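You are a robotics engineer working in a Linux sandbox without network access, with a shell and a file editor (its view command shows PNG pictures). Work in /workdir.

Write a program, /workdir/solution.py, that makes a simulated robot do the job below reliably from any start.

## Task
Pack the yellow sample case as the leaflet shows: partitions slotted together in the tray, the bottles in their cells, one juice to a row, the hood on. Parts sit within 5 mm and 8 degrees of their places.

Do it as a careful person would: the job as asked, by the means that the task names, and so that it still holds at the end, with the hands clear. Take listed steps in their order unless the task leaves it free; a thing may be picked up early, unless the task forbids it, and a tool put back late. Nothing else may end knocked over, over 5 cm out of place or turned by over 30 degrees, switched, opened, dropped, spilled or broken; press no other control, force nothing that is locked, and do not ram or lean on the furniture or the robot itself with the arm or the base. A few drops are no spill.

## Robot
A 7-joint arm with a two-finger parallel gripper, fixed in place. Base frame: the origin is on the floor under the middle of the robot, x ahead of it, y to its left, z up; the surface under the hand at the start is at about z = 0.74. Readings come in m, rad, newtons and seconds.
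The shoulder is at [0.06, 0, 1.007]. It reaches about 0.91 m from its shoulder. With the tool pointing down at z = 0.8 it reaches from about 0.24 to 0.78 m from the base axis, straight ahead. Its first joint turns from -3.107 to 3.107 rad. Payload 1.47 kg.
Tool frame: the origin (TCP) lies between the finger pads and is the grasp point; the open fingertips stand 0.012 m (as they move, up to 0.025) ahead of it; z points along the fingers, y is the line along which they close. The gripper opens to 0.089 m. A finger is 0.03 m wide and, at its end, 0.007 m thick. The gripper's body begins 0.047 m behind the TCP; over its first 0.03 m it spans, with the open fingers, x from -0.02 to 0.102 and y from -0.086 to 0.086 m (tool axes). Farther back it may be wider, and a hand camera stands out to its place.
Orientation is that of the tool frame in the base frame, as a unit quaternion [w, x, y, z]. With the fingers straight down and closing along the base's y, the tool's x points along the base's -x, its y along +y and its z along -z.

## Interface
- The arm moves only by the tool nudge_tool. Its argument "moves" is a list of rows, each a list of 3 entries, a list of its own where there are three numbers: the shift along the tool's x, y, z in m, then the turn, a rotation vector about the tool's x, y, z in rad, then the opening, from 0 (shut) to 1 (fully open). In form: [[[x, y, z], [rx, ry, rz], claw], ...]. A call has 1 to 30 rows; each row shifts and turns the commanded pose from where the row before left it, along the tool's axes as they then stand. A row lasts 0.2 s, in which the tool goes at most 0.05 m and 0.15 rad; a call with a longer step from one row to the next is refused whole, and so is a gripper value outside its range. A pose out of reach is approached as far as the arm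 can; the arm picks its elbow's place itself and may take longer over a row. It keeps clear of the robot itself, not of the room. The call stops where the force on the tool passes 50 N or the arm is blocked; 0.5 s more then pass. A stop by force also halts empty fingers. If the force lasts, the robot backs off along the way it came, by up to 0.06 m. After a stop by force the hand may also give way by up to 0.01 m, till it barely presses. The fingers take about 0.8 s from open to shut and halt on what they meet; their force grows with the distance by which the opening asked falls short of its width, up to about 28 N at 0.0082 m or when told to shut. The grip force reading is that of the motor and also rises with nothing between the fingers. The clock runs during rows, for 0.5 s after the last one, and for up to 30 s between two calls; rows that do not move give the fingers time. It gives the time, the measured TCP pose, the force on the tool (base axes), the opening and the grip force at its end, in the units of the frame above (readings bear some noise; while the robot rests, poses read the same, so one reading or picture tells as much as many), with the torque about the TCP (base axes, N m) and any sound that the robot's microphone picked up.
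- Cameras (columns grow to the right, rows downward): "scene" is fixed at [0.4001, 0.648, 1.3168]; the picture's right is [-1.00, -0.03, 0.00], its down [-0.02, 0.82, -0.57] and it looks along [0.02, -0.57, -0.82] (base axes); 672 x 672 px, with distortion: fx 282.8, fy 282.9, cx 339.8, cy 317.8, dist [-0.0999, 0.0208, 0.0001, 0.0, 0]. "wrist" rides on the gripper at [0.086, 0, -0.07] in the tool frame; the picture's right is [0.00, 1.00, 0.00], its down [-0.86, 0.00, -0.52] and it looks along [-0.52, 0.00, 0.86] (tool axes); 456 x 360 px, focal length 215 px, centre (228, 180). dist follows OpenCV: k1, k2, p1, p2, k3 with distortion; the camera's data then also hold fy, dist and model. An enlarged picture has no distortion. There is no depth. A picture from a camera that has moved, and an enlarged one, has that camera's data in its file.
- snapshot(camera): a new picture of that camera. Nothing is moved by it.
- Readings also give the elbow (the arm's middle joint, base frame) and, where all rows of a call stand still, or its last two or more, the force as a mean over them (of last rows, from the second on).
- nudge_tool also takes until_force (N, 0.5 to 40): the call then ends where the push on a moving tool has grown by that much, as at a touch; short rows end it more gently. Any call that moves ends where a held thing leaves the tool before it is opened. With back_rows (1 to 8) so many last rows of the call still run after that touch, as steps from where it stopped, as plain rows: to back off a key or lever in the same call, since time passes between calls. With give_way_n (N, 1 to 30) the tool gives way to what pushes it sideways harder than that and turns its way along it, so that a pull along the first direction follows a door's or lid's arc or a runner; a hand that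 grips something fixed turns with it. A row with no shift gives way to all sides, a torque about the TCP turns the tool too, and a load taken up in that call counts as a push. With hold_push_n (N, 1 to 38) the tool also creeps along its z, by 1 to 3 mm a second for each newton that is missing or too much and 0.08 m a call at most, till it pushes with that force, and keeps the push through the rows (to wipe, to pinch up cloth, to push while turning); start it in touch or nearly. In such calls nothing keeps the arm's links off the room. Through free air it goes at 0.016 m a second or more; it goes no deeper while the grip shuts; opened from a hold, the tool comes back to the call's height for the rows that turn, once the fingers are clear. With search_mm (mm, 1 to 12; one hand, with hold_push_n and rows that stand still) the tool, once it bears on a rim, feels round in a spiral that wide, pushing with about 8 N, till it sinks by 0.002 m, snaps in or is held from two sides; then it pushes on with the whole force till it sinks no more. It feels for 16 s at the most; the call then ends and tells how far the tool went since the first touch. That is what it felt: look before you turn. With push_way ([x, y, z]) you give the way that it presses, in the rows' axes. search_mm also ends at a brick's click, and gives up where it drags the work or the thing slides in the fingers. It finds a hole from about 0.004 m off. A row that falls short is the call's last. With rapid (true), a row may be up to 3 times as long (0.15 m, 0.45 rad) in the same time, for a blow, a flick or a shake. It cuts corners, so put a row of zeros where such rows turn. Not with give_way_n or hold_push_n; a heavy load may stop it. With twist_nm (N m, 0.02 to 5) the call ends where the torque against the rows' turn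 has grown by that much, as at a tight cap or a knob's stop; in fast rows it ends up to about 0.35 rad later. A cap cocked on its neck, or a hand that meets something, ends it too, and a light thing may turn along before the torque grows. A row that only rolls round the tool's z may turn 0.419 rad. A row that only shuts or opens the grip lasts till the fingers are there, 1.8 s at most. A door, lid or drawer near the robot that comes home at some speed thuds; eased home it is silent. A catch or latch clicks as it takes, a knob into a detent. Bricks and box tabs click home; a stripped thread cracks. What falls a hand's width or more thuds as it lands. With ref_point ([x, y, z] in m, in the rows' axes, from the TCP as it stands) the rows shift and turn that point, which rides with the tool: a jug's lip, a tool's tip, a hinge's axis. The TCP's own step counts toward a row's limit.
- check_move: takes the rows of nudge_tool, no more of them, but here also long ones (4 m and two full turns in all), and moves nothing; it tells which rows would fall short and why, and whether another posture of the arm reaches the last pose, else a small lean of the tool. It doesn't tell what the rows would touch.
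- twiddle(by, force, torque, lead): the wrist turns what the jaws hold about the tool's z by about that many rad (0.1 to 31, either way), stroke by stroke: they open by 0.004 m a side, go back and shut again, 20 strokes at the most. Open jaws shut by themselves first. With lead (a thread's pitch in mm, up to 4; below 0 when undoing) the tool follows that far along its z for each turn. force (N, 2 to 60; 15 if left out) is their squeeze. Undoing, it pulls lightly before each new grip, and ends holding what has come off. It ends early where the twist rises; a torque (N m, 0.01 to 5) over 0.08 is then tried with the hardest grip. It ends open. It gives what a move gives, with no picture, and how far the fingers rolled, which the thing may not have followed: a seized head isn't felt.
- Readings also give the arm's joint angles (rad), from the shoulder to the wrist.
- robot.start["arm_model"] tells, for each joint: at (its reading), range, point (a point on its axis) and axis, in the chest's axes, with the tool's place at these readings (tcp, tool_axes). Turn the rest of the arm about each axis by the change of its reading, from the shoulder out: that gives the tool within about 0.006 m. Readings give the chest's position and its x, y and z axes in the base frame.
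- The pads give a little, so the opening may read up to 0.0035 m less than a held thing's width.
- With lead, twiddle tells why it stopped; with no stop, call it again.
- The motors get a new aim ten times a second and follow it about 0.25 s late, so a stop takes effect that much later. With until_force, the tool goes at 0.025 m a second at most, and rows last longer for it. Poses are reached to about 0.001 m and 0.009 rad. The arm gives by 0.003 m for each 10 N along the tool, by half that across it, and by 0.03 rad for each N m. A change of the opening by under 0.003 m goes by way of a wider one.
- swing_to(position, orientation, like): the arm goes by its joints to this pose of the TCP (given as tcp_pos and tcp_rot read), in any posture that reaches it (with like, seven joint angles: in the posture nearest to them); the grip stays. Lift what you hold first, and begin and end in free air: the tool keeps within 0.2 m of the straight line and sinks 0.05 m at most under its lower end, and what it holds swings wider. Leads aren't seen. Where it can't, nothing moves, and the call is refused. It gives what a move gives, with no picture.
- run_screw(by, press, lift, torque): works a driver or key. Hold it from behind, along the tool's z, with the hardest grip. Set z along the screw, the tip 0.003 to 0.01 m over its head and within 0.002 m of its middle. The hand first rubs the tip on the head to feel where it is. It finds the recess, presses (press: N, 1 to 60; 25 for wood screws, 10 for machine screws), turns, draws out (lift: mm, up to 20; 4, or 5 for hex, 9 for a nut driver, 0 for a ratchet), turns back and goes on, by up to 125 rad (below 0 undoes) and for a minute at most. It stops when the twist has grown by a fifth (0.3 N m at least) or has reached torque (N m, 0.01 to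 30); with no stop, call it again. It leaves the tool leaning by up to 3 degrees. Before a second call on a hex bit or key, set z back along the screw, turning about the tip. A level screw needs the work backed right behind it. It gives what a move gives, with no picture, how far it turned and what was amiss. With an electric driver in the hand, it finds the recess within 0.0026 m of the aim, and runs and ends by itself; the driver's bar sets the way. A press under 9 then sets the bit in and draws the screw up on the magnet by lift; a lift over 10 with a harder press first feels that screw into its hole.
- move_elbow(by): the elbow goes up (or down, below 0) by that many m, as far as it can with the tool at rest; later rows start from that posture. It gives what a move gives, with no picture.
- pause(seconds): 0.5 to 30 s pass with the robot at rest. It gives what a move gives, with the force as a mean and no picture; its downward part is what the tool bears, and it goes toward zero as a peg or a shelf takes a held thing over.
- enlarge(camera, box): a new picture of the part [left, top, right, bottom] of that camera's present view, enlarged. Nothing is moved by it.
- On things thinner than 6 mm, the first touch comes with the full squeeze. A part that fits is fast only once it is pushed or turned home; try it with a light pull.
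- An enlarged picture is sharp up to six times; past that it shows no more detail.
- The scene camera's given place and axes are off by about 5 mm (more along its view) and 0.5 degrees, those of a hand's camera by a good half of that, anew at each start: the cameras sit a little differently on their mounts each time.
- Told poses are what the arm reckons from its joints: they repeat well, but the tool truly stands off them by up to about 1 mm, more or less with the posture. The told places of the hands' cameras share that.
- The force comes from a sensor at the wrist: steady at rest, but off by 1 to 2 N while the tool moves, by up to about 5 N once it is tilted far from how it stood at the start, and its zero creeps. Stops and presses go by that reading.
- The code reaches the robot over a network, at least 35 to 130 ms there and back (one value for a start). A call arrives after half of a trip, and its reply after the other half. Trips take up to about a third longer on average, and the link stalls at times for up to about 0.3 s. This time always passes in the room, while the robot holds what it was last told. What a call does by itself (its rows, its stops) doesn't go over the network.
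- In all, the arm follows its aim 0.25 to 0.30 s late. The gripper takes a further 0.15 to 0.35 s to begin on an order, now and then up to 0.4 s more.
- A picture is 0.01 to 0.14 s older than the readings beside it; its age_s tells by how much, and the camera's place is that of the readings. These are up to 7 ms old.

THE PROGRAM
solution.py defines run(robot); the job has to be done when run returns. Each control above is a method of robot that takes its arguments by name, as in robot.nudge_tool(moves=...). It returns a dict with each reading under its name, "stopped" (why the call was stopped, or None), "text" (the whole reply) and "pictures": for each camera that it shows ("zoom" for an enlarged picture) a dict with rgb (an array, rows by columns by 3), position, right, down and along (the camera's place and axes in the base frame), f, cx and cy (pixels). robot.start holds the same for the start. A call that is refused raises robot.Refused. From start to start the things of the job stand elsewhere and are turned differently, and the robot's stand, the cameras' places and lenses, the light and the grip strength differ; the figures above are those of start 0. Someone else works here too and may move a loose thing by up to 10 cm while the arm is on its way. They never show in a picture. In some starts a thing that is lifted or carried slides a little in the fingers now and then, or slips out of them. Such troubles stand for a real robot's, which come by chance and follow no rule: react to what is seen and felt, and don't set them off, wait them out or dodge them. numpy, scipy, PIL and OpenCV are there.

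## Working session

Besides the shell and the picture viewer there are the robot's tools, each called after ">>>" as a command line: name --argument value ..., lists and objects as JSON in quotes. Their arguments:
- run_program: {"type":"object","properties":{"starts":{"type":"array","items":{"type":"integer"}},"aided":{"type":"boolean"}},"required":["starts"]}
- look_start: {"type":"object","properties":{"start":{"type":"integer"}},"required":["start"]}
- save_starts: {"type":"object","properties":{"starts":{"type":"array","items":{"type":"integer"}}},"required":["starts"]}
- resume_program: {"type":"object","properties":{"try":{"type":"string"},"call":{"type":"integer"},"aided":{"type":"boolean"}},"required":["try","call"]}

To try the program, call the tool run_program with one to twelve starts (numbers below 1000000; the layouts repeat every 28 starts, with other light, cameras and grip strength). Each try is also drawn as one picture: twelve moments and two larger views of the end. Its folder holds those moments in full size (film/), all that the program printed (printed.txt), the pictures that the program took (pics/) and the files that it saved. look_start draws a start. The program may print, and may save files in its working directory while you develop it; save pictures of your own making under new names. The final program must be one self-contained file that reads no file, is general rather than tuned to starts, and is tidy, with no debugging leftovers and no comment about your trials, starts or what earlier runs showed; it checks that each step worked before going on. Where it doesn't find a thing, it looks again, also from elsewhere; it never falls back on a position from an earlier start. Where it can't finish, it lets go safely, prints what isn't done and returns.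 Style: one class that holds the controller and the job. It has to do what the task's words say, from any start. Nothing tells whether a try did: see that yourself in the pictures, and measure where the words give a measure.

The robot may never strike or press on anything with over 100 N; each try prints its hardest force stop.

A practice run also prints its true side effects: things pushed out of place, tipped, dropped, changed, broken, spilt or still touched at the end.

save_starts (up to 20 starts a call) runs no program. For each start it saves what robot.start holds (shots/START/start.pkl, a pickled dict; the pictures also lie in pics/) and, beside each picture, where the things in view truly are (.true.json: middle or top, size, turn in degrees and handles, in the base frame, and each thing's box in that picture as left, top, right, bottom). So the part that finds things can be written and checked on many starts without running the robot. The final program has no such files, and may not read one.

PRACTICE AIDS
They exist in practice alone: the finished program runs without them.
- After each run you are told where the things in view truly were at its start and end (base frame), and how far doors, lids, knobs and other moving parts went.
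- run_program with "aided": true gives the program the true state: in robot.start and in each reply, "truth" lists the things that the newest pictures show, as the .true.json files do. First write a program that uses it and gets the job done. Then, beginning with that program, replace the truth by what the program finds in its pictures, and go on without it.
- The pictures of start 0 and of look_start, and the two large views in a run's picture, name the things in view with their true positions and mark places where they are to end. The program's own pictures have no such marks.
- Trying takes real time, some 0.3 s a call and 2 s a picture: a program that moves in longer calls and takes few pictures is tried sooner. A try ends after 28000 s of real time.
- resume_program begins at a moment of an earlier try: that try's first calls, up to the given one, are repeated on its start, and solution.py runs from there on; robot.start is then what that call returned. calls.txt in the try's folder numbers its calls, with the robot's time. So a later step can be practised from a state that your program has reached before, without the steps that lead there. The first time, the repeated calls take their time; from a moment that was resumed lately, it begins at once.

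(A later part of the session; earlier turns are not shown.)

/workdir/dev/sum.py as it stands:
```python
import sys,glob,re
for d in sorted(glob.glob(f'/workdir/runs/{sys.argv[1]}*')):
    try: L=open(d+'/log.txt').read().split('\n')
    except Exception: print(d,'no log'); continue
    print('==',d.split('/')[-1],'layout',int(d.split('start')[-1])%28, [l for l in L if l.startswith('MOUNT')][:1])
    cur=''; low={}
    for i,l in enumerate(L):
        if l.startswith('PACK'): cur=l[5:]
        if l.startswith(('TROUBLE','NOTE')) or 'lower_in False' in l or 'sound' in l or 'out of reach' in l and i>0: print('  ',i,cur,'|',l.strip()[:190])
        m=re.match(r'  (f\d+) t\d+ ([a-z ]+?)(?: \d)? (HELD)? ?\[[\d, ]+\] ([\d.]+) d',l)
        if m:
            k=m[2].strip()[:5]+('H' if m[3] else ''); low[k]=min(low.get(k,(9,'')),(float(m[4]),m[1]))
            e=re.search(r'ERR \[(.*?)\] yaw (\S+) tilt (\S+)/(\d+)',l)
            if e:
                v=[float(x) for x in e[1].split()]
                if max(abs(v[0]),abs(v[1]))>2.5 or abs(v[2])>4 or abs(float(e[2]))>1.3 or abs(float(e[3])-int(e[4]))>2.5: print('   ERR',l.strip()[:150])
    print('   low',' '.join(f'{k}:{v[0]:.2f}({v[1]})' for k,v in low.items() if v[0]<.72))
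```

>>> run_program --starts '[280,283,284,285,286,287,288,289,290,291,292,294]' --aided true

```text
start 280: the program ran to its end; ended at 521 s after 421 calls; force stops 0; side effects: none; picture: runs/034_start280/film.png
truly, at the start (base frame, m): shelf tray middle [0.403, 0.342, 0.765], turned 60.0 degrees; long partition middle [0.467, 0.562, 0.786], turned -73.0 degrees; short partition middle [0.375, 0.533, 0.786], turned -73.0 degrees; short partition middle [0.421, 0.548, 0.786], turned -73.0 degrees; orange juice bottle middle [0.642, 0.581, 0.796], turned 164.0 degrees; orange juice bottle middle [0.582, 0.263, 0.796], turned 8.0 degrees; orange juice bottle middle [0.542, 0.524, 0.796], turned -170.0 degrees; apple juice bottle middle [0.399, 0.082, 0.796], turned -124.0 degrees; apple juice bottle middle [0.59, 0.13, 0.796], turned -64.0 degrees; apple juice bottle middle [0.511, 0.11, 0.796], turned 177.0 degrees; case hood middle [0.498, -0.127, 0.805], turned 78.0 degrees; partition holder middle [0.419, 0.547, 0.752], turned -73.0 degrees
truly, at the end (base frame, m): shelf tray middle [0.403, 0.342, 0.765], turned 60.0 degrees; case hood middle [0.405, 0.343, 0.824], turned -120.0 degrees; partition holder middle [0.419, 0.547, 0.752], turned -72.0 degrees; leaflet middle [0.765, 0.142, 0.873], turned -91.0 degrees
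The case is packed.

start 283: the program ran to its end; ended at 596 s after 460 calls; force stops 0; side effects: none; picture: runs/034_start283/film.png
truly, at the start (base frame, m): shelf tray middle [0.458, 0.208, 0.765], turned -179.0 degrees; long partition middle [0.47, 0.419, 0.786], turned -81.0 degrees; short partition middle [0.375, 0.404, 0.786], turned -81.0 degrees; short partition middle [0.423, 0.412, 0.786], turned -81.0 degrees; orange juice bottle middle [0.599, 0.371, 0.796], turned 64.0 degrees; orange juice bottle middle [0.614, 0.173, 0.796], turned -7.0 degrees; orange juice bottle middle [0.492, 0.302, 0.796], turned 94.0 degrees; apple juice bottle middle [0.58, 0.078, 0.796], turned -84.0 degrees; apple juice bottle middle [0.336, 0.093, 0.796], turned -54.0 degrees; apple juice bottle middle [0.486, 0.058, 0.796], turned -79.0 degrees; case hood middle [0.431, -0.138, 0.805], turned 42.0 degrees
truly, at the end (base frame, m): shelf tray middle [0.458, 0.209, 0.765], turned -179.0 degrees; case hood middle [0.459, 0.211, 0.824], turned 1.0 degrees; partition holder middle [0.421, 0.411, 0.752], turned -81.0 degrees; leaflet middle [0.8, 0.13, 0.873], turned -105.0 degrees
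the hood slipped out of the fingers; looking again
The case is packed.

start 284: the program ran to its end; ended at 516 s after 417 calls; force stops 0; side effects: none; picture: runs/034_start284/film.png
truly, at the start (base frame, m): shelf tray middle [0.35, 0.48, 0.765], turned 46.0 degrees; long partition middle [0.043, 0.733, 0.786], turned -28.0 degrees; short partition middle [-0.002, 0.649, 0.786], turned -28.0 degrees; short partition middle [0.02, 0.691, 0.786], turned -28.0 degrees; orange juice bottle middle [0.169, 0.52, 0.796], turned 163.0 degrees; orange juice bottle middle [0.204, 0.589, 0.796], turned 37.0 degrees; orange juice bottle middle [0.201, 0.43, 0.796], turned 111.0 degrees; apple juice bottle middle [0.329, 0.259, 0.796], turned 67.0 degrees; apple juice bottle middle [0.267, 0.319, 0.796], turned -61.0 degrees; apple juice bottle middle [0.461, 0.306, 0.796], turned -68.0 degrees; case hood middle [0.466, 0.154, 0.805], turned -46.0 degrees; partition holder middle [0.02, 0.69, 0.752], turned -28.0 degrees
truly, at the end (base frame, m): case hood middle [0.35, 0.479, 0.824], turned 46.0 degrees; leaflet middle [0.476, 0.705, 0.873], turned -46.0 degrees
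The case is packed.

start 285: the program ran to its end; ended at 580 s after 460 calls; force stops 0; side effects: none; picture: runs/034_start285/film.png
truly, at the start (base frame, m): shelf tray middle [0.32, 0.519, 0.765], turned -39.0 degrees; long partition middle [0.081, 0.714, 0.786], turned -56.0 degrees; short partition middle [0.001, 0.661, 0.786], turned -56.0 degrees; short partition middle [0.041, 0.687, 0.786], turned -56.0 degrees; orange juice bottle middle [0.272, 0.655, 0.796], turned 144.0 degrees; orange juice bottle middle [0.118, 0.493, 0.796], turned -19.0 degrees; orange juice bottle middle [0.391, 0.393, 0.796], turned -39.0 degrees; apple juice bottle middle [0.298, 0.336, 0.796], turned 40.0 degrees; apple juice bottle middle [0.449, 0.432, 0.796], turned 159.0 degrees; apple juice bottle middle [0.51, 0.342, 0.796], turned 44.0 degrees; case hood middle [0.518, 0.154, 0.805], turned -166.0 degrees
truly, at the end (base frame, m): case hood middle [0.319, 0.517, 0.824], turned -39.0 degrees; leaflet middle [0.424, 0.761, 0.873], turned -37.0 degrees; partition holder middle [0.039, 0.686, 0.752], turned -56.0 degrees
truly, parts that move: pump button slides from 0 (shut) to 4 (open) mm: -0 at the start, -0 to -0 on the way, -0 at the end
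the fingers missed the hood; looking again
The case is packed.

start 286: the program ran to its end; ended at 562 s after 451 calls; force stops 0; side effects: none; picture: runs/034_start286/film.png
truly, at the start (base frame, m): shelf tray middle [0.413, 0.143, 0.765], turned -81.0 degrees; long partition middle [0.502, 0.439, 0.786], turned -106.0 degrees; short partition middle [0.41, 0.466, 0.786], turned -106.0 degrees; short partition middle [0.456, 0.452, 0.786], turned -106.0 degrees; orange juice bottle middle [0.543, 0.317, 0.796], turned -79.0 degrees; orange juice bottle middle [0.437, 0.309, 0.796], turned 93.0 degrees; orange juice bottle middle [0.597, 0.412, 0.796], turned -174.0 degrees; apple juice bottle middle [0.46, 0.006, 0.796], turned -89.0 degrees; apple juice bottle middle [0.581, 0.02, 0.796], turned 132.0 degrees; apple juice bottle middle [0.596, -0.121, 0.796], turned 163.0 degrees; case hood middle [0.467, -0.218, 0.805], turned -74.0 degrees
truly, at the end (base frame, m): shelf tray middle [0.413, 0.143, 0.765], turned -81.0 degrees; case hood middle [0.414, 0.143, 0.824], turned 99.0 degrees; leaflet middle [0.741, 0.18, 0.873], turned -91.0 degrees; partition holder middle [0.454, 0.453, 0.752], turned -106.0 degrees
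the apple bottle 2 slipped out of the fingers; looking again
The case is packed.

start 287: the program ran to its end; ended at 524 s after 417 calls; force stops 0; side effects: none; picture: runs/034_start287/film.png
truly, at the start (base frame, m): shelf tray middle [0.31, 0.333, 0.765], turned 129.0 degrees; long partition middle [0.12, 0.633, 0.786], turned -60.0 degrees; short partition middle [0.038, 0.585, 0.786], turned -60.0 degrees; short partition middle [0.079, 0.609, 0.786], turned -60.0 degrees; orange juice bottle middle [0.151, 0.721, 0.796], turned -142.0 degrees; orange juice bottle middle [0.162, 0.512, 0.796], turned -41.0 degrees; orange juice bottle middle [0.085, 0.474, 0.796], turned 124.0 degrees; apple juice bottle middle [0.309, 0.517, 0.796], turned 103.0 degrees; apple juice bottle middle [0.63, 0.378, 0.796], turned 45.0 degrees; apple juice bottle middle [0.386, 0.435, 0.796], turned 23.0 degrees; case hood middle [0.53, 0.203, 0.805], turned 92.0 degrees; partition holder middle [0.078, 0.608, 0.752], turned -60.0 degrees
truly, at the end (base frame, m): case hood middle [0.311, 0.336, 0.824], turned 129.0 degrees; leaflet middle [0.512, 0.659, 0.873], turned -32.0 degrees; partition holder middle [0.078, 0.608, 0.752], turned -60.0 degrees
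The case is packed.

start 288: the program ran to its end; ended at 576 s after 469 calls; force stops 0; side effects: none; picture: runs/034_start288/film.png
truly, at the start (base frame, m): shelf tray middle [0.531, 0.278, 0.765], turned -124.0 degrees; long partition middle [0.487, 0.576, 0.786], turned -86.0 degrees; short partition middle [0.391, 0.57, 0.786], turned -86.0 degrees; short partition middle [0.439, 0.573, 0.786], turned -86.0 degrees; orange juice bottle middle [0.347, 0.15, 0.796], turned 54.0 degrees; orange juice bottle middle [0.59, 0.573, 0.796], turned 101.0 degrees; orange juice bottle middle [0.344, 0.46, 0.796], turned -103.0 degrees; apple juice bottle middle [0.378, 0.052, 0.796], turned -11.0 degrees; apple juice bottle middle [0.534, 0.032, 0.796], turned 71.0 degrees; apple juice bottle middle [0.36, 0.367, 0.796], turned -146.0 degrees; case hood middle [0.43, -0.11, 0.805], turned -32.0 degrees; partition holder middle [0.437, 0.573, 0.752], turned -86.0 degrees
truly, at the end (base frame, m): shelf tray middle [0.53, 0.279, 0.765], turned -123.0 degrees; case hood middle [0.53, 0.28, 0.824], turned 57.0 degrees; leaflet middle [0.754, 0.17, 0.873], turned -83.0 degrees; partition holder middle [0.437, 0.573, 0.752], turned -86.0 degrees
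The case is packed.

start 289: the program ran to its end; ended at 605 s after 461 calls; force stops 0; side effects: none; picture: runs/034_start289/film.png
truly, at the start (base frame, m): shelf tray middle [0.205, 0.545, 0.765], turned 133.0 degrees; long partition middle [0.04, 0.661, 0.786], turned -33.0 degrees; short partition middle [-0.013, 0.581, 0.786], turned -33.0 degrees; short partition middle [0.014, 0.621, 0.786], turned -33.0 degrees; orange juice bottle middle [0.081, 0.724, 0.796], turned -8.0 degrees; orange juice bottle middle [-0.084, 0.758, 0.796], turned 170.0 degrees; orange juice bottle middle [0.15, 0.422, 0.796], turned -60.0 degrees; apple juice bottle middle [0.254, 0.363, 0.796], turned 67.0 degrees; apple juice bottle middle [0.246, 0.644, 0.796], turned -26.0 degrees; apple juice bottle middle [0.398, 0.459, 0.796], turned -175.0 degrees; case hood middle [0.552, 0.273, 0.805], turned 103.0 degrees; partition holder middle [0.013, 0.619, 0.752], turned -33.0 degrees
truly, at the end (base frame, m): case hood middle [0.206, 0.546, 0.824], turned 134.0 degrees; leaflet middle [0.44, 0.762, 0.873], turned -41.0 degrees
the hood slipped out of the fingers; looking again
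The case is packed.

start 290: the program ran to its end; ended at 534 s after 418 calls; force stops 0; side effects: none; picture: runs/034_start290/film.png
truly, at the start (base frame, m): shelf tray middle [0.571, 0.242, 0.765], turned 179.0 degrees; long partition middle [0.541, 0.457, 0.786], turned -112.0 degrees; short partition middle [0.452, 0.492, 0.786], turned -112.0 degrees; short partition middle [0.497, 0.475, 0.786], turned -112.0 degrees; orange juice bottle middle [0.512, 0.341, 0.796], turned -29.0 degrees; orange juice bottle middle [0.354, 0.441, 0.796], turned -56.0 degrees; orange juice bottle middle [0.418, 0.276, 0.796], turned 124.0 degrees; apple juice bottle middle [0.628, 0.048, 0.796], turned 157.0 degrees; apple juice bottle middle [0.403, 0.088, 0.796], turned 140.0 degrees; apple juice bottle middle [0.408, 0.167, 0.796], turned -17.0 degrees; case hood middle [0.478, -0.222, 0.805], turned -105.0 degrees; partition holder middle [0.495, 0.475, 0.752], turned -112.0 degrees
truly, at the end (base frame, m): shelf tray middle [0.571, 0.242, 0.765], turned 179.0 degrees; case hood middle [0.572, 0.242, 0.824], turned -1.0 degrees; leaflet middle [0.822, 0.198, 0.873], turned -86.0 degrees; partition holder middle [0.495, 0.475, 0.752], turned -112.0 degrees
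The case is packed.

start 291: the program ran to its end; ended at 522 s after 419 calls; force stops 0; side effects: none; picture: runs/034_start291/film.png
truly, at the start (base frame, m): shelf tray middle [0.305, 0.449, 0.765], turned 69.0 degrees; long partition middle [0.139, 0.669, 0.786], turned -18.0 degrees; short partition middle [0.108, 0.578, 0.786], turned -18.0 degrees; short partition middle [0.124, 0.623, 0.786], turned -18.0 degrees; orange juice bottle middle [0.035, 0.743, 0.796], turned -154.0 degrees; orange juice bottle middle [0.294, 0.647, 0.796], turned -43.0 degrees; orange juice bottle middle [0.389, 0.594, 0.796], turned 56.0 degrees; apple juice bottle middle [0.384, 0.23, 0.796], turned -89.0 degrees; apple juice bottle middle [0.236, 0.576, 0.796], turned -170.0 degrees; apple juice bottle middle [0.441, 0.527, 0.796], turned -132.0 degrees; case hood middle [0.56, 0.324, 0.805], turned 38.0 degrees
truly, at the end (base frame, m): case hood middle [0.305, 0.451, 0.824], turned 69.0 degrees; partition holder middle [0.123, 0.621, 0.752], turned -18.0 degrees; leaflet middle [0.493, 0.711, 0.873], turned -49.0 degrees
The case is packed.

start 292: the program ran to its end; ended at 533 s after 420 calls; force stops 0; side effects: none; picture: runs/034_start292/film.png
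truly, at the start (base frame, m): shelf tray middle [0.348, 0.407, 0.765], turned -46.0 degrees; long partition middle [0.122, 0.652, 0.786], turned -45.0 degrees; short partition middle [0.054, 0.584, 0.786], turned -45.0 degrees; short partition middle [0.088, 0.618, 0.786], turned -45.0 degrees; orange juice bottle middle [0.192, 0.373, 0.796], turned -173.0 degrees; orange juice bottle middle [0.022, 0.531, 0.796], turned -30.0 degrees; orange juice bottle middle [0.187, 0.711, 0.796], turned 84.0 degrees; apple juice bottle middle [0.451, 0.269, 0.796], turned 108.0 degrees; apple juice bottle middle [0.277, 0.302, 0.796], turned -178.0 degrees; apple juice bottle middle [0.149, 0.471, 0.796], turned -70.0 degrees; case hood middle [0.542, 0.155, 0.805], turned -86.0 degrees; leaflet middle [0.585, 0.566, 0.873], turned -33.0 degrees
truly, at the end (base frame, m): case hood middle [0.347, 0.408, 0.824], turned -46.0 degrees; leaflet middle [0.585, 0.566, 0.873], turned -33.0 degrees; partition holder middle [0.087, 0.617, 0.752], turned -45.0 degrees
The case is packed.

start 294: the program ran to its end; ended at 521 s after 418 calls; force stops 0; side effects: none; picture: runs/034_start294/film.png
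truly, at the start (base frame, m): shelf tray middle [0.467, 0.131, 0.765], turned 9.0 degrees; long partition middle [0.471, 0.406, 0.786], turned -109.0 degrees; short partition middle [0.38, 0.438, 0.786], turned -109.0 degrees; short partition middle [0.425, 0.422, 0.786], turned -109.0 degrees; orange juice bottle middle [0.618, 0.035, 0.796], turned -170.0 degrees; orange juice bottle middle [0.501, 0.291, 0.796], turned -77.0 degrees; orange juice bottle middle [0.348, 0.236, 0.796], turned -79.0 degrees; apple juice bottle middle [0.368, -0.118, 0.796], turned -116.0 degrees; apple juice bottle middle [0.361, 0.029, 0.796], turned -82.0 degrees; apple juice bottle middle [0.629, 0.308, 0.796], turned 44.0 degrees; case hood middle [0.519, -0.096, 0.805], turned -98.0 degrees
truly, at the end (base frame, m): shelf tray middle [0.468, 0.132, 0.765], turned 9.0 degrees; case hood middle [0.47, 0.132, 0.824], turned 9.0 degrees; leaflet middle [0.794, 0.166, 0.873], turned -94.0 degrees; partition holder middle [0.424, 0.422, 0.752], turned -109.0 degrees
The case is packed.
```

```bash
cd /workdir && export OMP_NUM_THREADS=1 && python dev/sum.py 034 | cut -c1-170 | head -90; grep -n -B4 -A8 "missed the hood" runs/034_start285/log.txt | cut -c1-170
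```

```text
== 034_start280 layout 0 ['MOUNT [ 1.1 -1.8 -1.4] [9.9 3.3 2.7]']
   61 orange bottle 2 t242 | NOTE  grasp orange bottle 2 slant 30 roll -0.00 stretch 0.628 w 30.0 F 22.1 z 853.0 [ 0.5 -1.1  0.8] q [ 0.   1.1 -0.   0.9  0.   0.6 -0. ]
   low long :0.69(f76) orangH:0.70(f48) appleH:0.62(f69) hood:0.68(f85)
== 034_start283 layout 3 ['MOUNT [-1.6 -1.6 -1.3] [-2.8  2.1  0.5]']
   ERR f53 t341 orange bottle 3  [54] 0.82 d [2.2 1.6 0.8] [ 1.2 -1.5 -0. ] ERR [2.9 1.  0.7] yaw 0.0 tilt 1.9/0
   126 hood t472 | TROUBLE t508 the hood slipped out of the fingers ['put_in', 'put_in', 'aim', 'look_at', 'go', 'travel', 'follow', 'send']
   low tray:0.71(f73) long :0.65(f87) appleH:0.69(f55) hood:0.59(f85)
== 034_start284 layout 4 ['MOUNT [ 2.3 -2.1 -0. ] [ 2.  -0.8 -2.3]']
   low tray:0.71(f87) long :0.69(f76)
== 034_start285 layout 5 ['MOUNT [2.4 1.1 1.1] [ 7.4 -4.3 -3.6]']
   125 hood t461 | TROUBLE t491 the fingers missed the hood ['fetch', 'take', 'grasp', 'grasp']
   low long :0.67(f76) hood:0.68(f96)
== 034_start286 layout 6 ['MOUNT [ 1.2  1.2 -6.1] [ 4.7 -0.5 -0.5]']
   96 apple bottle 2 t365 | TROUBLE t385 the apple bottle 2 slipped out of the fingers ['put_in', 'put_in', 'aim', 'look_at', 'go', 'travel', 'follow', 'send']
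   low tray:0.70(f71)
== 034_start287 layout 7 ['MOUNT [ 1.1  2.4 -2.1] [ 1.6  0.3 -0.2]']
   low 
== 034_start288 layout 8 ['MOUNT [-2.3  0.6  3.2] [2.4 7.4 2.9]']
   20 long partition t49 | lower_in False left 41.8 [ 0.1 -0.3  0.4]
   24 long partition t49 | lower_in False left 40.4 [ 0.3 -0.2  0. ]
   28 long partition t49 | lower_in False left 42.3 [ 0.3 -0.2 -0.3]
   31 long partition t49 | lower_in False left 42.9 [ 1.1 -0.2  1.7]
   low orangH:0.67(f51)
== 034_start289 layout 9 ['MOUNT [-0.7  3.2 -0.1] [0.2 4.8 4.3]']
   122 hood t480 | TROUBLE t514 the hood slipped out of the fingers ['fetch', 'lift', 'rise', 'line', 'follow', 'send']
   low long :0.71(f76) apple:0.70(f74) hood:0.69(f96)
== 034_start290 layout 10 ['MOUNT [-1.3 -1.4  2.1] [ 0.2 -4.2 -2.3]']
   low long :0.64(f76)
== 034_start291 layout 11 ['MOUNT [0.5 0.4 2.4] [0.8 4.1 3.1]']
   low tray:0.65(f73) hood:0.70(f85)
== 034_start292 layout 12 ['MOUNT [ 4.5 -2.3  1.3] [ 2.1  0.3 -0.4]']
   low short:0.62(f77) long :0.68(f76) hood:0.70(f85)
== 034_start294 layout 14 ['MOUNT [-2.  -0.7 -0.5] [4.2 1.2 1.3]']
   low short:0.69(f78) appleH:0.70(f69)
122-  f83 t475 apple bottle 2  [67, 68] 0.84 d [0.5 1.2 0.6] [-0.4 -0.3  0. ] ERR [-0.3 -0.   0.6] yaw 0.0 tilt 0.5/0
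123-  f84 t475 apple bottle 3  [67, 68] 0.91 d [ 0.5 -1.   0.9] [-0.5 -0.5  0. ] ERR [-0.5 -0.4  0.9] yaw 0.0 tilt 0.8/0
124-  f85 t483 hood  [69] 0.69 d [ 2.2 -2.5  0. ] [0.  0.  0.3] ERR [ 0.1 -0.8  0.5] yaw 0.1 tilt 0.0/0
125-   grasp hood slant 0 roll -0.08 stretch 0.423 w 24.8 F 0.0 z 869.4 [ 0.3 -0.2  0.1] q [-0.1  0.2  0.1  2.1 -0.   0.8  0.1]
126:TROUBLE t491 the fingers missed the hood ['fetch', 'take', 'grasp', 'grasp']
127-SURVEY e1 [70, 71, 72, 73, 74, 75] y90 y48 b80 table 349 45.5
128-   tray [319, 517, 765] t0 h141; holde [37, 688, 752] t0 h-57; hood [588, 98, 806] t0 h11
129-PACK hood t516
130-  f86 t531 tray  [76, 77] 0.84 d [0.5 0.2 0. ] [0. 0. 0.] ERR [0.2 0.1 0. ] yaw 0.3 tilt 0.0/0
131-  f87 t531 long partition  [76, 77] 0.69 d [-0.2 -0.1  1. ] [-0.3  0.7 -0. ] ERR [-0.3 -0.5  1. ] yaw 0.3 tilt 0.7/0
132-  f88 t531 short partition 1  [76, 77] 0.81 d [-0.2 -0.3  0.5] [0.8 0.1 0. ] ERR [-0.3 -0.4  0.5] yaw 0.3 tilt 0.8/1
133-  f89 t531 short partition 2  [76, 77] 0.74 d [ 0.1 -0.5  0.4] [-0.   0.1  0.1] ERR [ 0.5 -0.   0.4] yaw 0.4 tilt 0.1/0
134-  f90 t531 orange bottle 1  [76, 77] 0.85 d [ 1.1 -1.9  0.4] [-1.  -0.6  0. ] ERR [ 0.9 -1.   0.3] yaw 0.0 tilt 1.2/0
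```

```bash
cd /workdir && sed -n 3,42p runs/034_start288/log.txt | cut -c1-175
```

```text
  f0 t49 tray  [6, 7, 8, 9] 0.94 d [ 0.8 -2.   0. ] [ 0.   0.  -1.1] ERR [-0.1  0.7  0. ] yaw 0.2 tilt 0.0/0
  f1 t49 tray  [6, 7, 8, 9] 0.94 d [0. 0. 0.] [0. 0. 0.] ERR [-0.1  0.7  0. ] yaw 0.3 tilt 0.0/0
  f2 t49 tray  [6] 0.94 d [-0.   0.1  0. ] [0. 0. 0.] ERR [-0.1  0.8  0. ] yaw 0.3 tilt 0.0/0
  f3 t49 tray  [7] 1.00 d [ 0.2 -0.1  0. ] [0. 0. 0.] ERR [0.1 0.6 0. ] yaw 0.3 tilt 0.0/0
  f4 t49 tray  [8] 1.00 d [-0.1 -0.1  0. ] [0. 0. 0.] ERR [0.  0.6 0. ] yaw 0.3 tilt 0.0/0
  f5 t49 tray  [9] 0.89 d [-0.2 -0.1  0. ] [0. 0. 0.] ERR [-0.2  0.5  0. ] yaw 0.3 tilt 0.0/0
MOUNT [-2.3  0.6  3.2] [2.4 7.4 2.9]
PACK long partition t49
  f6 t59 holder  [10, 11] 0.93 d [ 3.1 -1.8  0. ] [ 0.   0.  -2.1] ERR [ 0.1 -0.   0. ] yaw -0.7 tilt 0.0/0
  f7 t59 short partition 1  [10, 11] 0.86 d [ 0.3 -0.6 -0.1] [-2.1 -0.  -0.2] ERR [ 0.2 -1.2 -0.1] yaw -0.9 tilt 2.1/2
  f8 t59 short partition 2  [10, 11] 0.92 d [ 0.3 -0.8 -0.2] [-2.3  0.  -0.1] ERR [ 0.1 -1.1 -0.3] yaw -0.8 tilt 2.3/2
  f9 t59 long partition  [10, 11] 0.79 d [ 0.1 -0.2 -0.1] [-1.9  0.1  0.1] ERR [ 0.4 -1.1 -0.2] yaw -0.7 tilt 1.9/2
   grasp long partition slant 4 roll 0.69 stretch 0.631 w 2.7 F 25.2 z 821.4 [ 0.2 -0.2  0. ] q [-0.   1.   0.   0.9  0.   1.2 -0.7]
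  f10 t77 long partition HELD [12, 13, 14, 15] 0.87 d [ 0.7  0.4 -0.7] [-0.2 -0.1 -0.1] ERR [-1.   0.9 -0.9] yaw -0.3 tilt 0.4/0
  f11 t77 tray  [12, 13, 14, 15] 1.00 d [ 0.1 -0.   0. ] [0. 0. 0.] ERR [-0.1  0.5  0. ] yaw 0.3 tilt 0.0/0
  f12 t80 long partition HELD [16, 17, 18, 19] 0.88 d [ 0.1 -0.   0.1] [ 0.  -0.1  0. ] ERR [-0.5  1.2 -1.2] yaw -0.5 tilt 0.3/0
  f13 t80 tray  [16, 17, 18, 19] 0.99 d [0.5 0.2 0. ] [0. 0. 0.] ERR [0.5 0.7 0. ] yaw 0.3 tilt 0.0/0
   t87 ['stopped in row 2: the force on the tool changed by'] [534.4 281.5 861.2] [ 0.1 -0.3  0.4]
  lower_in False left 41.8 [ 0.1 -0.3  0.4]
  f14 t91 long partition HELD [20, 21, 22, 23] 0.88 d [-0.  0. -0.] [ 0.  0. -0.] ERR [-0.3  0.5 -1.1] yaw -0.5 tilt 0.4/0
  f15 t91 tray  [20, 21, 22, 23] 0.99 d [-0.4 -0.1  0. ] [ 0.   0.  -0.1] ERR [0.1 0.6 0. ] yaw 0.2 tilt 0.0/0
   t99 ['stopped in row 2: the force on the tool changed by'] [533.  280.9 859.8] [ 0.3 -0.2  0. ]
  lower_in False left 40.4 [ 0.3 -0.2  0. ]
  f16 t103 long partition HELD [24, 25, 26, 27] 0.88 d [-0.1 -0.  -0. ] [-0.   0.1  0. ] ERR [-0.1  1.2 -1. ] yaw 0.0 tilt 0.3/0
  f17 t103 tray  [24, 25, 26, 27] 0.99 d [0.5 0.  0. ] [0.  0.  0.1] ERR [0.6 0.6 0. ] yaw 0.3 tilt 0.0/0
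   t110 ['stopped in row 2: the force on the tool changed by'] [535.3 283.8 861.7] [ 0.3 -0.2 -0.3]
  lower_in False left 42.3 [ 0.3 -0.2 -0.3]
  f18 t114 long partition HELD [28, 29, 30, 31] 0.88 d [ 0. -0.  0.] [-0. -0. -0.] ERR [-0.6  1.  -1.2] yaw 0.0 tilt 0.4/1
  f19 t114 tray  [28, 29, 30, 31] 1.00 d [ 1.9 -0.4  0. ] [0.  0.  0.2] ERR [0.5 1.3 0. ] yaw -0.5 tilt 0.0/0
  lower_in False left 42.9 [ 1.1 -0.2  1.7]
  f20 t125 long partition HELD [32, 33, 34, 35] 0.89 d [0.  0.1 0. ] [ 0. -0.  0.] ERR [-0.6  1.3 -1.5] yaw -0.5 tilt 0.1/0
  f21 t125 tray  [32, 33, 34, 35] 0.98 d [-0.6  1.6  0. ] [0.  0.  0.5] ERR [0.2 0.7 0. ] yaw 0.0 tilt 0.0/0
   t136 ['stopped in row 6: the force on the tool changed by'] [532.4 281.7 818.2] [ 0.2 -0.4  0.2]
  lower_in True left -1.2 [ 0.2 -0.4  0.2]
  f22 t140 tray  [36] 0.97 d [-0.7 -0.5  0. ] [0. 0. 0.] ERR [0.4 0.7 0. ] yaw 0.1 tilt 0.0/0
  f23 t140 long partition  [36] 0.83 d [-0.7  0.   0.4] [-0.3  1.   0. ] ERR [0.4 0.9 0.4] yaw 0.1 tilt 1.0/0
PACK short partition 1 t140
  f24 t152 holder  [37, 38] 0.92 d [ 0.7 -0.5  0. ] [0.  0.  0.1] ERR [ 0.7 -0.5  0. ] yaw -0.6 tilt 0.0/0
  f25 t152 short partition 2  [37, 38] 0.93 d [-0.  -0.1  0. ] [-2. -0. -0.] ERR [ 0.4 -1.1 -0.1] yaw -0.6 tilt 2.0/2
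  f26 t152 short partition 1  [37, 38] 0.84 d [-0.1 -0.1  0.2] [-2.1 -0.   0.1] ERR [ 0.4 -1.2  0.1] yaw -0.5 tilt 2.1/2
```

>>> run_program --starts '[296,297,298,299,301,302,303,304,306]' --aided true

```text
start 296: the program ran to its end; ended at 599 s after 452 calls; force stops 0; side effects: none; picture: runs/035_start296/film.png
truly, at the start (base frame, m): shelf tray middle [0.342, 0.495, 0.765], turned -91.0 degrees; long partition middle [0.111, 0.723, 0.786], turned -27.0 degrees; short partition middle [0.068, 0.637, 0.786], turned -27.0 degrees; short partition middle [0.089, 0.68, 0.786], turned -27.0 degrees; orange juice bottle middle [0.308, 0.738, 0.796], turned -114.0 degrees; orange juice bottle middle [0.153, 0.538, 0.796], turned -126.0 degrees; orange juice bottle middle [0.423, 0.61, 0.796], turned 104.0 degrees; apple juice bottle middle [0.42, 0.297, 0.796], turned 171.0 degrees; apple juice bottle middle [0.483, 0.368, 0.796], turned 56.0 degrees; apple juice bottle middle [0.522, 0.531, 0.796], turned 0.0 degrees; case hood middle [0.641, 0.317, 0.805], turned -29.0 degrees
truly, at the end (base frame, m): case hood middle [0.342, 0.497, 0.824], turned 89.0 degrees; leaflet middle [0.53, 0.763, 0.873], turned -51.0 degrees; partition holder middle [0.089, 0.679, 0.752], turned -27.0 degrees
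the apple bottle 2 slipped out of the fingers; looking again
The case is packed.

start 297: the program ran to its end; ended at 540 s after 419 calls; force stops 0; side effects: none; picture: runs/035_start297/film.png
truly, at the start (base frame, m): shelf tray middle [0.299, 0.439, 0.765], turned 157.0 degrees; long partition middle [0.143, 0.729, 0.786], turned -51.0 degrees; short partition middle [0.068, 0.669, 0.786], turned -51.0 degrees; short partition middle [0.106, 0.699, 0.786], turned -51.0 degrees; orange juice bottle middle [0.205, 0.577, 0.796], turned -180.0 degrees; orange juice bottle middle [0.018, 0.611, 0.796], turned -44.0 degrees; orange juice bottle middle [0.337, 0.583, 0.796], turned 135.0 degrees; apple juice bottle middle [0.209, 0.361, 0.796], turned -105.0 degrees; apple juice bottle middle [0.081, 0.503, 0.796], turned 13.0 degrees; apple juice bottle middle [0.403, 0.286, 0.796], turned -79.0 degrees; case hood middle [0.583, 0.178, 0.805], turned -147.0 degrees; partition holder middle [0.104, 0.698, 0.752], turned -51.0 degrees
truly, at the end (base frame, m): case hood middle [0.303, 0.44, 0.824], turned 157.0 degrees; leaflet middle [0.604, 0.574, 0.873], turned -55.0 degrees; partition holder middle [0.103, 0.696, 0.752], turned -52.0 degrees
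The case is packed.

start 298: the program ran to its end; ended at 519 s after 421 calls; force stops 0; side effects: none; picture: runs/035_start298/film.png
truly, at the start (base frame, m): shelf tray middle [0.512, 0.157, 0.765], turned -85.0 degrees; long partition middle [0.459, 0.408, 0.786], turned -87.0 degrees; short partition middle [0.363, 0.403, 0.786], turned -87.0 degrees; short partition middle [0.411, 0.405, 0.786], turned -87.0 degrees; orange juice bottle middle [0.387, 0.301, 0.796], turned -139.0 degrees; orange juice bottle middle [0.64, 0.486, 0.796], turned -117.0 degrees; orange juice bottle middle [0.495, 0.011, 0.796], turned -76.0 degrees; apple juice bottle middle [0.34, -0.132, 0.796], turned 4.0 degrees; apple juice bottle middle [0.382, 0.196, 0.796], turned 35.0 degrees; apple juice bottle middle [0.537, 0.284, 0.796], turned -115.0 degrees; case hood middle [0.597, -0.195, 0.805], turned 70.0 degrees; partition holder middle [0.409, 0.405, 0.752], turned -87.0 degrees; leaflet middle [0.786, 0.163, 0.873], turned -100.0 degrees
truly, at the end (base frame, m): shelf tray middle [0.513, 0.157, 0.765], turned -85.0 degrees; case hood middle [0.513, 0.158, 0.824], turned -85.0 degrees; leaflet middle [0.786, 0.163, 0.873], turned -100.0 degrees; partition holder middle [0.409, 0.405, 0.752], turned -87.0 degrees
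The case is packed.

start 299: the program ran to its end; ended at 526 s after 418 calls; force stops 0; side effects: none; picture: runs/035_start299/film.png
truly, at the start (base frame, m): shelf tray middle [0.421, 0.438, 0.765], turned -54.0 degrees; long partition middle [0.164, 0.671, 0.786], turned -37.0 degrees; short partition middle [0.105, 0.595, 0.786], turned -37.0 degrees; short partition middle [0.135, 0.633, 0.786], turned -37.0 degrees; orange juice bottle middle [0.199, 0.551, 0.796], turned 21.0 degrees; orange juice bottle middle [0.518, 0.289, 0.796], turned 163.0 degrees; orange juice bottle middle [0.273, 0.668, 0.796], turned -125.0 degrees; apple juice bottle middle [0.276, 0.425, 0.796], turned -102.0 degrees; apple juice bottle middle [0.347, 0.288, 0.796], turned 133.0 degrees; apple juice bottle middle [0.507, 0.499, 0.796], turned 33.0 degrees; case hood middle [0.625, 0.171, 0.805], turned 175.0 degrees; partition holder middle [0.134, 0.632, 0.752], turned -37.0 degrees
truly, at the end (base frame, m): case hood middle [0.419, 0.44, 0.824], turned -54.0 degrees; leaflet middle [0.673, 0.553, 0.873], turned -45.0 degrees; partition holder middle [0.134, 0.632, 0.752], turned -37.0 degrees
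The case is packed.

start 301: the program ran to its end; ended at 512 s after 418 calls; force stops 0; side effects: none; picture: runs/035_start301/film.png
truly, at the start (base frame, m): shelf tray middle [0.533, 0.139, 0.765], turned -180.0 degrees; long partition middle [0.605, 0.425, 0.786], turned -118.0 degrees; short partition middle [0.521, 0.47, 0.786], turned -118.0 degrees; short partition middle [0.563, 0.448, 0.786], turned -118.0 degrees; orange juice bottle middle [0.455, 0.602, 0.796], turned -75.0 degrees; orange juice bottle middle [0.518, 0.329, 0.796], turned -24.0 degrees; orange juice bottle middle [0.539, 0.562, 0.796], turned 69.0 degrees; apple juice bottle middle [0.677, 0.071, 0.796], turned -36.0 degrees; apple juice bottle middle [0.661, 0.256, 0.796], turned 31.0 degrees; apple juice bottle middle [0.442, 0.036, 0.796], turned -50.0 degrees; case hood middle [0.591, -0.114, 0.805], turned -64.0 degrees
truly, at the end (base frame, m): shelf tray middle [0.533, 0.139, 0.765], turned 180.0 degrees; case hood middle [0.534, 0.139, 0.824], turned 0.0 degrees; leaflet middle [0.888, 0.172, 0.873], turned -79.0 degrees; partition holder middle [0.561, 0.449, 0.752], turned -118.0 degrees
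The case is packed.

start 302: the program ran to its end; ended at 555 s after 418 calls; force stops 0; side effects: none; picture: runs/035_start302/film.png
truly, at the start (base frame, m): shelf tray middle [0.207, 0.586, 0.765], turned 53.0 degrees; long partition middle [0.093, 0.732, 0.786], turned -58.0 degrees; short partition middle [0.011, 0.68, 0.786], turned -58.0 degrees; short partition middle [0.052, 0.706, 0.786], turned -58.0 degrees; orange juice bottle middle [0.382, 0.613, 0.796], turned -128.0 degrees; orange juice bottle middle [0.178, 0.748, 0.796], turned -68.0 degrees; orange juice bottle middle [0.447, 0.482, 0.796], turned 133.0 degrees; apple juice bottle middle [0.277, 0.406, 0.796], turned -166.0 degrees; apple juice bottle middle [0.363, 0.458, 0.796], turned -61.0 degrees; apple juice bottle middle [0.401, 0.535, 0.796], turned 171.0 degrees; case hood middle [0.563, 0.342, 0.805], turned -81.0 degrees; partition holder middle [0.051, 0.705, 0.752], turned -58.0 degrees
truly, at the end (base frame, m): case hood middle [0.206, 0.587, 0.824], turned -127.0 degrees; partition holder middle [0.051, 0.705, 0.752], turned -58.0 degrees; leaflet middle [0.467, 0.748, 0.873], turned -48.0 degrees
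The case is packed.

start 303: the program ran to its end; ended at 701 s after 530 calls; force stops 0; side effects: none; picture: runs/035_start303/film.png
truly, at the start (base frame, m): shelf tray middle [0.568, 0.236, 0.765], turned 51.0 degrees; long partition middle [0.504, 0.541, 0.786], turned -53.0 degrees; short partition middle [0.428, 0.483, 0.786], turned -53.0 degrees; short partition middle [0.466, 0.512, 0.786], turned -53.0 degrees; orange juice bottle middle [0.473, 0.097, 0.796], turned -157.0 degrees; orange juice bottle middle [0.549, 0.39, 0.796], turned 130.0 degrees; orange juice bottle middle [0.651, 0.508, 0.796], turned 117.0 degrees; apple juice bottle middle [0.389, 0.08, 0.796], turned -110.0 degrees; apple juice bottle middle [0.631, 0.369, 0.796], turned 168.0 degrees; apple juice bottle middle [0.414, 0.264, 0.796], turned -96.0 degrees; case hood middle [0.55, -0.046, 0.805], turned 178.0 degrees; partition holder middle [0.465, 0.512, 0.752], turned -53.0 degrees
truly, at the end (base frame, m): shelf tray middle [0.569, 0.236, 0.765], turned 51.0 degrees; long partition middle [0.569, 0.236, 0.783], turned -129.0 degrees; short partition middle [0.583, 0.255, 0.783], turned 141.0 degrees; short partition middle [0.554, 0.217, 0.783], turned 141.0 degrees; orange juice bottle middle [0.588, 0.221, 0.799], turned -147.0 degrees; orange juice bottle middle [0.618, 0.259, 0.799], turned 117.0 degrees; orange juice bottle middle [0.558, 0.185, 0.799], turned 96.0 degrees; apple juice bottle middle [0.549, 0.251, 0.799], turned -97.0 degrees; apple juice bottle middle [0.58, 0.289, 0.799], turned 164.0 degrees; apple juice bottle middle [0.465, 0.248, 0.783], turned -109.0 degrees; case hood middle [0.55, -0.046, 0.805], turned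 178.0 degrees
the apple bottle 2 slipped out of the fingers; looking again
the apple bottle 2 slipped out of the fingers; looking again
the apple bottle 3 is not where it seemed to be; looking again
the apple bottle 3 is not where it seemed to be; looking again
the apple bottle 3 is not where it seemed to be; looking again
stop too many troubles

start 304: the program ran to its end; ended at 521 s after 418 calls; force stops 0; side effects: none; picture: runs/035_start304/film.png
truly, at the start (base frame, m): shelf tray middle [0.327, 0.339, 0.765], turned 46.0 degrees; long partition middle [0.201, 0.466, 0.786], turned -45.0 degrees; short partition middle [0.133, 0.399, 0.786], turned -45.0 degrees; short partition middle [0.167, 0.433, 0.786], turned -45.0 degrees; orange juice bottle middle [0.394, 0.448, 0.796], turned 105.0 degrees; orange juice bottle middle [0.466, 0.312, 0.796], turned 98.0 degrees; orange juice bottle middle [0.324, 0.616, 0.796], turned -119.0 degrees; apple juice bottle middle [0.344, 0.187, 0.796], turned 109.0 degrees; apple juice bottle middle [0.438, 0.106, 0.796], turned 11.0 degrees; apple juice bottle middle [0.416, 0.249, 0.796], turned 38.0 degrees; case hood middle [0.689, 0.089, 0.805], turned -88.0 degrees; partition holder middle [0.165, 0.431, 0.752], turned -45.0 degrees
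truly, at the end (base frame, m): case hood middle [0.328, 0.34, 0.824], turned -134.0 degrees; partition holder middle [0.165, 0.431, 0.752], turned -45.0 degrees; leaflet middle [0.61, 0.502, 0.873], turned -50.0 degrees
The case is packed.

start 306: the program ran to its end; ended at 522 s after 418 calls; force stops 0; side effects: none; picture: runs/035_start306/film.png
truly, at the start (base frame, m): shelf tray middle [0.387, 0.506, 0.765], turned 113.0 degrees; long partition middle [0.155, 0.72, 0.786], turned -50.0 degrees; short partition middle [0.081, 0.658, 0.786], turned -50.0 degrees; short partition middle [0.118, 0.689, 0.786], turned -50.0 degrees; orange juice bottle middle [0.431, 0.351, 0.796], turned -15.0 degrees; orange juice bottle middle [0.167, 0.437, 0.796], turned 44.0 degrees; orange juice bottle middle [0.268, 0.615, 0.796], turned 93.0 degrees; apple juice bottle middle [0.381, 0.273, 0.796], turned -146.0 degrees; apple juice bottle middle [0.229, 0.377, 0.796], turned -125.0 degrees; apple juice bottle middle [0.274, 0.442, 0.796], turned 48.0 degrees; case hood middle [0.519, 0.086, 0.805], turned -30.0 degrees
truly, at the end (base frame, m): case hood middle [0.386, 0.507, 0.824], turned 113.0 degrees; leaflet middle [0.545, 0.663, 0.873], turned -36.0 degrees
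The case is packed.
```

```bash
cd /workdir && export OMP_NUM_THREADS=1 && python dev/sum.py 035 | cut -c1-190 | head -70; grep -n -A40 "PACK apple bottle 2" runs/035_start303/log.txt | cut -c1-200 | head -70
```

```text
== 035_start296 layout 16 ['MOUNT [ 2.7 -0.2 -1.2] [ 3.2 -0.7 -1.6]']
   ERR f29 t197 short partition 2 HELD [38, 39, 40, 41] 0.94 d [0.5 0.  4. ] [0.1 0.4 0.1] ERR [-0.4  0.4  4.2] yaw 0.2 tilt 0.3/1
   96 apple bottle 2 t399 | TROUBLE t418 the apple bottle 2 slipped out of the fingers ['fetch', 'lift', 'rise', 'line', 'follow', 'send']
   low tray:0.66(f88) long :0.70(f77) hood:0.71(f86)
== 035_start297 layout 17 ['MOUNT [3.7 0.9 8.3] [-3.3 -2.6 -3. ]']
   ERR f19 t136 short partition 1 HELD [23, 24, 25, 26] 0.92 d [-1.8 -0.1 -5.8] [ 0.1 -0.4 -0.3] ERR [-1.8 -0.3 -5.2] yaw 0.1 tilt 0.6/0
   ERR f21 t140 short partition 1 HELD [27, 28, 29, 30] 0.94 d [-0.   0.2 -0.8] [ 0.  -0.1 -0.1] ERR [-1.5 -0.1 -6. ] yaw -0.5 tilt 0.2/1
   low short:0.68(f32)
== 035_start298 layout 18 ['MOUNT [ 3.   0.7 -0.4] [ 4.9 -5.5 -3.1]']
   ERR f84 t462 apple bottle 3  [67, 68] 0.81 d [0.2 4.  1. ] [2.6 0.3 0. ] ERR [0.3 2.  0.8] yaw 0.0 tilt 2.6/0
   low 
== 035_start299 layout 19 ['MOUNT [-2.   3.6  4.9] [2.9 2.5 2.1]']
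   low 
== 035_start301 layout 21 ['MOUNT [-2.6  0.8  3.2] [3.4 4.4 4.2]']
   ERR f39 t234 orange bottle 1  [46] 0.84 d [4.3 1.4 1.5] [ 1.2 -2.2 -0. ] ERR [2.8 1.  1.4] yaw 0.0 tilt 2.5/0
   low long :0.70(f76)
== 035_start302 layout 22 ['MOUNT [-5.9  1.7  1.5] [2.  4.6 3.6]']
   low tray:0.71(f59) long :0.63(f76) hood:0.66(f85)
== 035_start303 layout 23 ['MOUNT [-1.5  0.8  2.9] [4.7 2.4 2.1]']
   94 apple bottle 2 t394 | TROUBLE t411 the apple bottle 2 slipped out of the fingers ['fetch', 'lift', 'rise', 'line', 'follow', 'send']
   101 apple bottle 2 t437 | TROUBLE t458 the apple bottle 2 slipped out of the fingers ['fetch', 'lift', 'rise', 'line', 'follow', 'send']
   ERR f70 t538 apple bottle 3  [77] 0.19 d [3.1 1.6 0. ] [0. 0. 0.] ERR [19.1 12.2 13. ] yaw 0.0 tilt 0.0/62
   ERR f71 t559 apple bottle 3  [78, 79, 80] 0.35 d [-0. -0.  0.] [0. 0. 0.] ERR [16.  10.6 13. ] yaw 0.0 tilt 0.0/62
   118 apple bottle 3 t533 | NOTE stray e3 apple bottle 3 [448, 257, 796] t0 h118 ERR [16.  10.6 13. ] yaw 0.0 tilt 0.0/62 f71
   119 apple bottle 3 t533 | TROUBLE t559 the apple bottle 3 is not where it seemed to be ['fetch', 'locate', 'locate_stray', 'locate_stray']
   ERR f72 t595 apple bottle 3  [87] 0.19 d [-1.1 -1.   0. ] [0. 0. 0.] ERR [ 6.7 21.9 13. ] yaw 0.0 tilt 0.0/62
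   ERR f73 t617 apple bottle 3  [88, 89, 90] 1.00 d [0. 0. 0.] [0. 0. 0.] ERR [ 7.9 22.9 13. ] yaw 0.0 tilt 0.0/62
   125 apple bottle 3 t588 | NOTE stray e5 apple bottle 3 [445, 261, 796] t0 h77 ERR [ 7.9 22.9 13. ] yaw 0.0 tilt 0.0/62 f73
   126 apple bottle 3 t588 | TROUBLE t617 the apple bottle 3 is not where it seemed to be ['fetch', 'locate', 'locate_stray', 'locate_stray']
   ERR f74 t653 apple bottle 3  [97] 0.19 d [-7.5 -0.1  0. ] [ 0.  0. -0.] ERR [-18.5  10.6  13. ] yaw 0.0 tilt 0.0/62
   ERR f75 t673 apple bottle 3  [98, 99, 100] 0.37 d [ 0. -0.  0.] [ 0.  0. -0.] ERR [-11.   10.7  13. ] yaw 0.0 tilt 0.0/62
   132 apple bottle 3 t645 | NOTE stray e7 apple bottle 3 [452, 256, 796] t0 h15 ERR [-11.   10.7  13. ] yaw 0.0 tilt 0.0/62 f75
   133 apple bottle 3 t645 | TROUBLE t673 the apple bottle 3 is not where it seemed to be ['fetch', 'locate', 'locate_stray', 'locate_stray']
   low apple:0.19(f70)
== 035_start304 layout 24 ['MOUNT [ 0.4 -2.1 -3. ] [-3.7 -0.7 -1.5]']
   low 
== 035_start306 layout 26 ['MOUNT [-2.6  2.2 -5.8] [-1.8 -0.7 -0.5]']
   low 
91:PACK apple bottle 2 t394
92-  f61 t399 apple bottle 2  [59] 0.80 d [-1.9 -2.2 -0. ] [ 0.  0. -0.] ERR [-0.1 -0.1 -0. ] yaw 0.0 tilt 0.0/0
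93-   grasp apple bottle 2 slant 0 roll 0.00 stretch 0.376 w 27.6 F 28.3 z 854.5 [-0.1  0.   0.2] q [ 0.2  0.1 -0.2  2.3  0.   0.8 -0. ]
94-   t410 ['stopped in row 7: the held thing left the tool; th'] [415.3 264.9 940.5] [-0.2  0.2  0.3]
95-TROUBLE t411 the apple bottle 2 slipped out of the fingers ['fetch', 'lift', 'rise', 'line', 'follow', 'send']
96-SURVEY e1 [60, 61, 62, 63, 64, 65] y88 y53 b82 g58 g0 g58 g0 table 351 0.2
97-   tray [569, 237, 765] t0 h-129; holde [465, 515, 752] t0 h-52; apple [410, 267, 796] t0 h60; apple [393, 83, 796] t0 h48; hood [548, -46, 806] t0 h-2
98:PACK apple bottle 2 t437
99-  f62 t445 apple bottle 2  [66] 0.81 d [2.3 0.8 0. ] [ 0.  0. -0.] ERR [0.  0.2 0. ] yaw 0.0 tilt 0.0/0
100-   grasp apple bottle 2 slant 0 roll 0.00 stretch 0.379 w 27.6 F 28.0 z 855.1 [-0.4  0.2  0.2] q [-0.1  0.1  0.1  2.3 -0.   0.8  0. ]
101-   t456 ['stopped in row 9: the held thing left the tool; th'] [410.9 269.  964. ] [-0.5  0.5  1.6]
102-TROUBLE t458 the apple bottle 2 slipped out of the fingers ['fetch', 'lift', 'rise', 'line', 'follow', 'send']
103-SURVEY e2 [67, 68, 69, 70, 71, 72] y92 y53 b81 g69 g57 g52 g14 table 351 0.2
104-   tray [569, 237, 765] t0 h-129; holde [465, 515, 752] t0 h-52; apple [393, 83, 796] t0 h-175; apple [448, 257, 796] t0 h118; hood [549, -47, 806] t0 h-3
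105:PACK apple bottle 2 t482
106-  f63 t490 apple bottle 2  [73] 0.80 d [3.7 2.6 0. ] [ 0.  0. -0.] ERR [-0.6 -0.4  0. ] yaw 0.0 tilt 0.0/0
107-   grasp apple bottle 2 slant 0 roll 0.01 stretch 0.281 w 28.1 F 28.3 z 855.3 [-0.4  0.3  0.5] q [ 0.2 -0.3 -0.2  2.7 -0.1  0.7  0. ]
108-  f64 t510 apple bottle 2 HELD [74] 0.81 d [ 0.2 -0.1 -0.4] [ 0.  -0.7 -0. ] ERR [-0.6  0.1 -0.4] yaw 0.0 tilt 0.9/0
109-  f65 t510 tray  [74] 0.88 d [-0.1 -0.1  0. ] [0.  0.  0.3] ERR [-0.9 -0.5  0. ] yaw -0.1 tilt 0.0/0
110-  f66 t513 apple bottle 2 HELD [75] 0.85 d [ 0.1 -0.2  0.2] [-0.1  0.1  0. ] ERR [-0.  -0.3 -0.3] yaw 0.0 tilt 0.3/1
111-  f67 t513 tray  [75] 0.85 d [ 0.4 -0.   0. ] [0.  0.  0.1] ERR [-0.5 -0.5  0. ] yaw -0.0 tilt 0.0/0
112-   t528 ['stopped in row 6: the force on the tool changed by'] [550.9 252.3 858.2] [0.  0.2 0.5]
113-  lower_in True left -0.0 [0.  0.2 0.5]
114-  f68 t533 tray  [76] 0.81 d [-0.2  0.6  0. ] [ 0.  0. -0.] ERR [-0.6  0.2  0. ] yaw -0.1 tilt 0.0/0
115-  f69 t533 apple bottle 2  [76] 0.86 d [-1.2  0.9 -0.4] [0.8 1.4 0. ] ERR [-1.4  1.  -0.5] yaw 0.0 tilt 1.6/0
116-PACK apple bottle 3 t533
117-  f70 t538 apple bottle 3  [77] 0.19 d [3.1 1.6 0. ] [0. 0. 0.] ERR [19.1 12.2 13. ] yaw 0.0 tilt 0.0/62
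118-  f71 t559 apple bottle 3  [78, 79, 80] 0.35 d [-0. -0.  0.] [0. 0. 0.] ERR [16.  10.6 13. ] yaw 0.0 tilt 0.0/62
119-NOTE stray e3 apple bottle 3 [448, 257, 796] t0 h118 ERR [16.  10.6 13. ] yaw 0.0 tilt 0.0/62 f71
120-TROUBLE t559 the apple bottle 3 is not where it seemed to be ['fetch', 'locate', 'locate_stray', 'locate_stray']
121-SURVEY e4 [81, 82, 83, 84, 85, 86] y90 y54 b79 g73 g54 table 351 0.3
122-   tray [569, 236, 765] t0 h-129; holde [465, 515, 752] t0 h-52; apple [445, 261, 796] t0 h77; hood [546, -48, 806] t0 h179
123-PACK apple bottle 3 t588
124-  f72 t595 apple bottle 3  [87] 0.19 d [-1.1 -1.   0. ] [0. 0. 0.] ERR [ 6.7 21.9 13. ] yaw 0.0 tilt 0.0/62
125-  f73 t617 apple bottle 3  [88, 89, 90] 1.00 d [0. 0. 0.] [0. 0. 0.] ERR [ 7.9 22.9 13. ] yaw 0.0 tilt 0.0/62
126-NOTE stray e5 apple bottle 3 [445, 261, 796] t0 h77 ERR [ 7.9 22.9 13. ] yaw 0.0 tilt 0.0/62 f73
127-TROUBLE t617 the apple bottle 3 is not where it seemed to be ['fetch', 'locate', 'locate_stray', 'locate_stray']
128-SURVEY e6 [91, 92, 93, 94, 95, 96] y91 y52 b78 g65 g57 table 350 0.4
129-   tray [569, 236, 765] t0 h-129; holde [466, 511, 752] t0 h-53; apple [452, 256, 796] t0 h15; hood [551, -47, 806] t0 h179
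130-PACK apple bottle 3 t645
131-  f74 t653 apple bottle 3  [97] 0.19 d [-7.5 -0.1  0. ] [ 0.  0. -0.] ERR [-18.5  10.6  13. ] yaw 0.0 tilt 0.0/62
132-  f75 t673 apple bottle 3  [98, 99, 100] 0.37 d [ 0. -0.  0.] [ 0.  0. -0.] ERR [-11.   10.7  13. ] yaw 0.0 tilt 0.0/62
133-NOTE stray e7 apple bottle 3 [452, 256, 796] t0 h15 ERR [-11.   10.7  13. ] yaw 0.0 tilt 0.0/62 f75
134-TROUBLE t673 the apple bottle 3 is not where it seemed to be ['fetch', 'locate', 'locate_stray', 'locate_stray']
135-SURVEY e8 [101, 102, 103, 104, 105, 106] y85 y54 b82 g71 g57 table 351 0.3
136-   tray [569, 236, 765] t0 h-129; holde [466, 511, 752] t0 h-53; apple [448, 262, 796] t0 h86; hood [548, -45, 806] t0 h179
```

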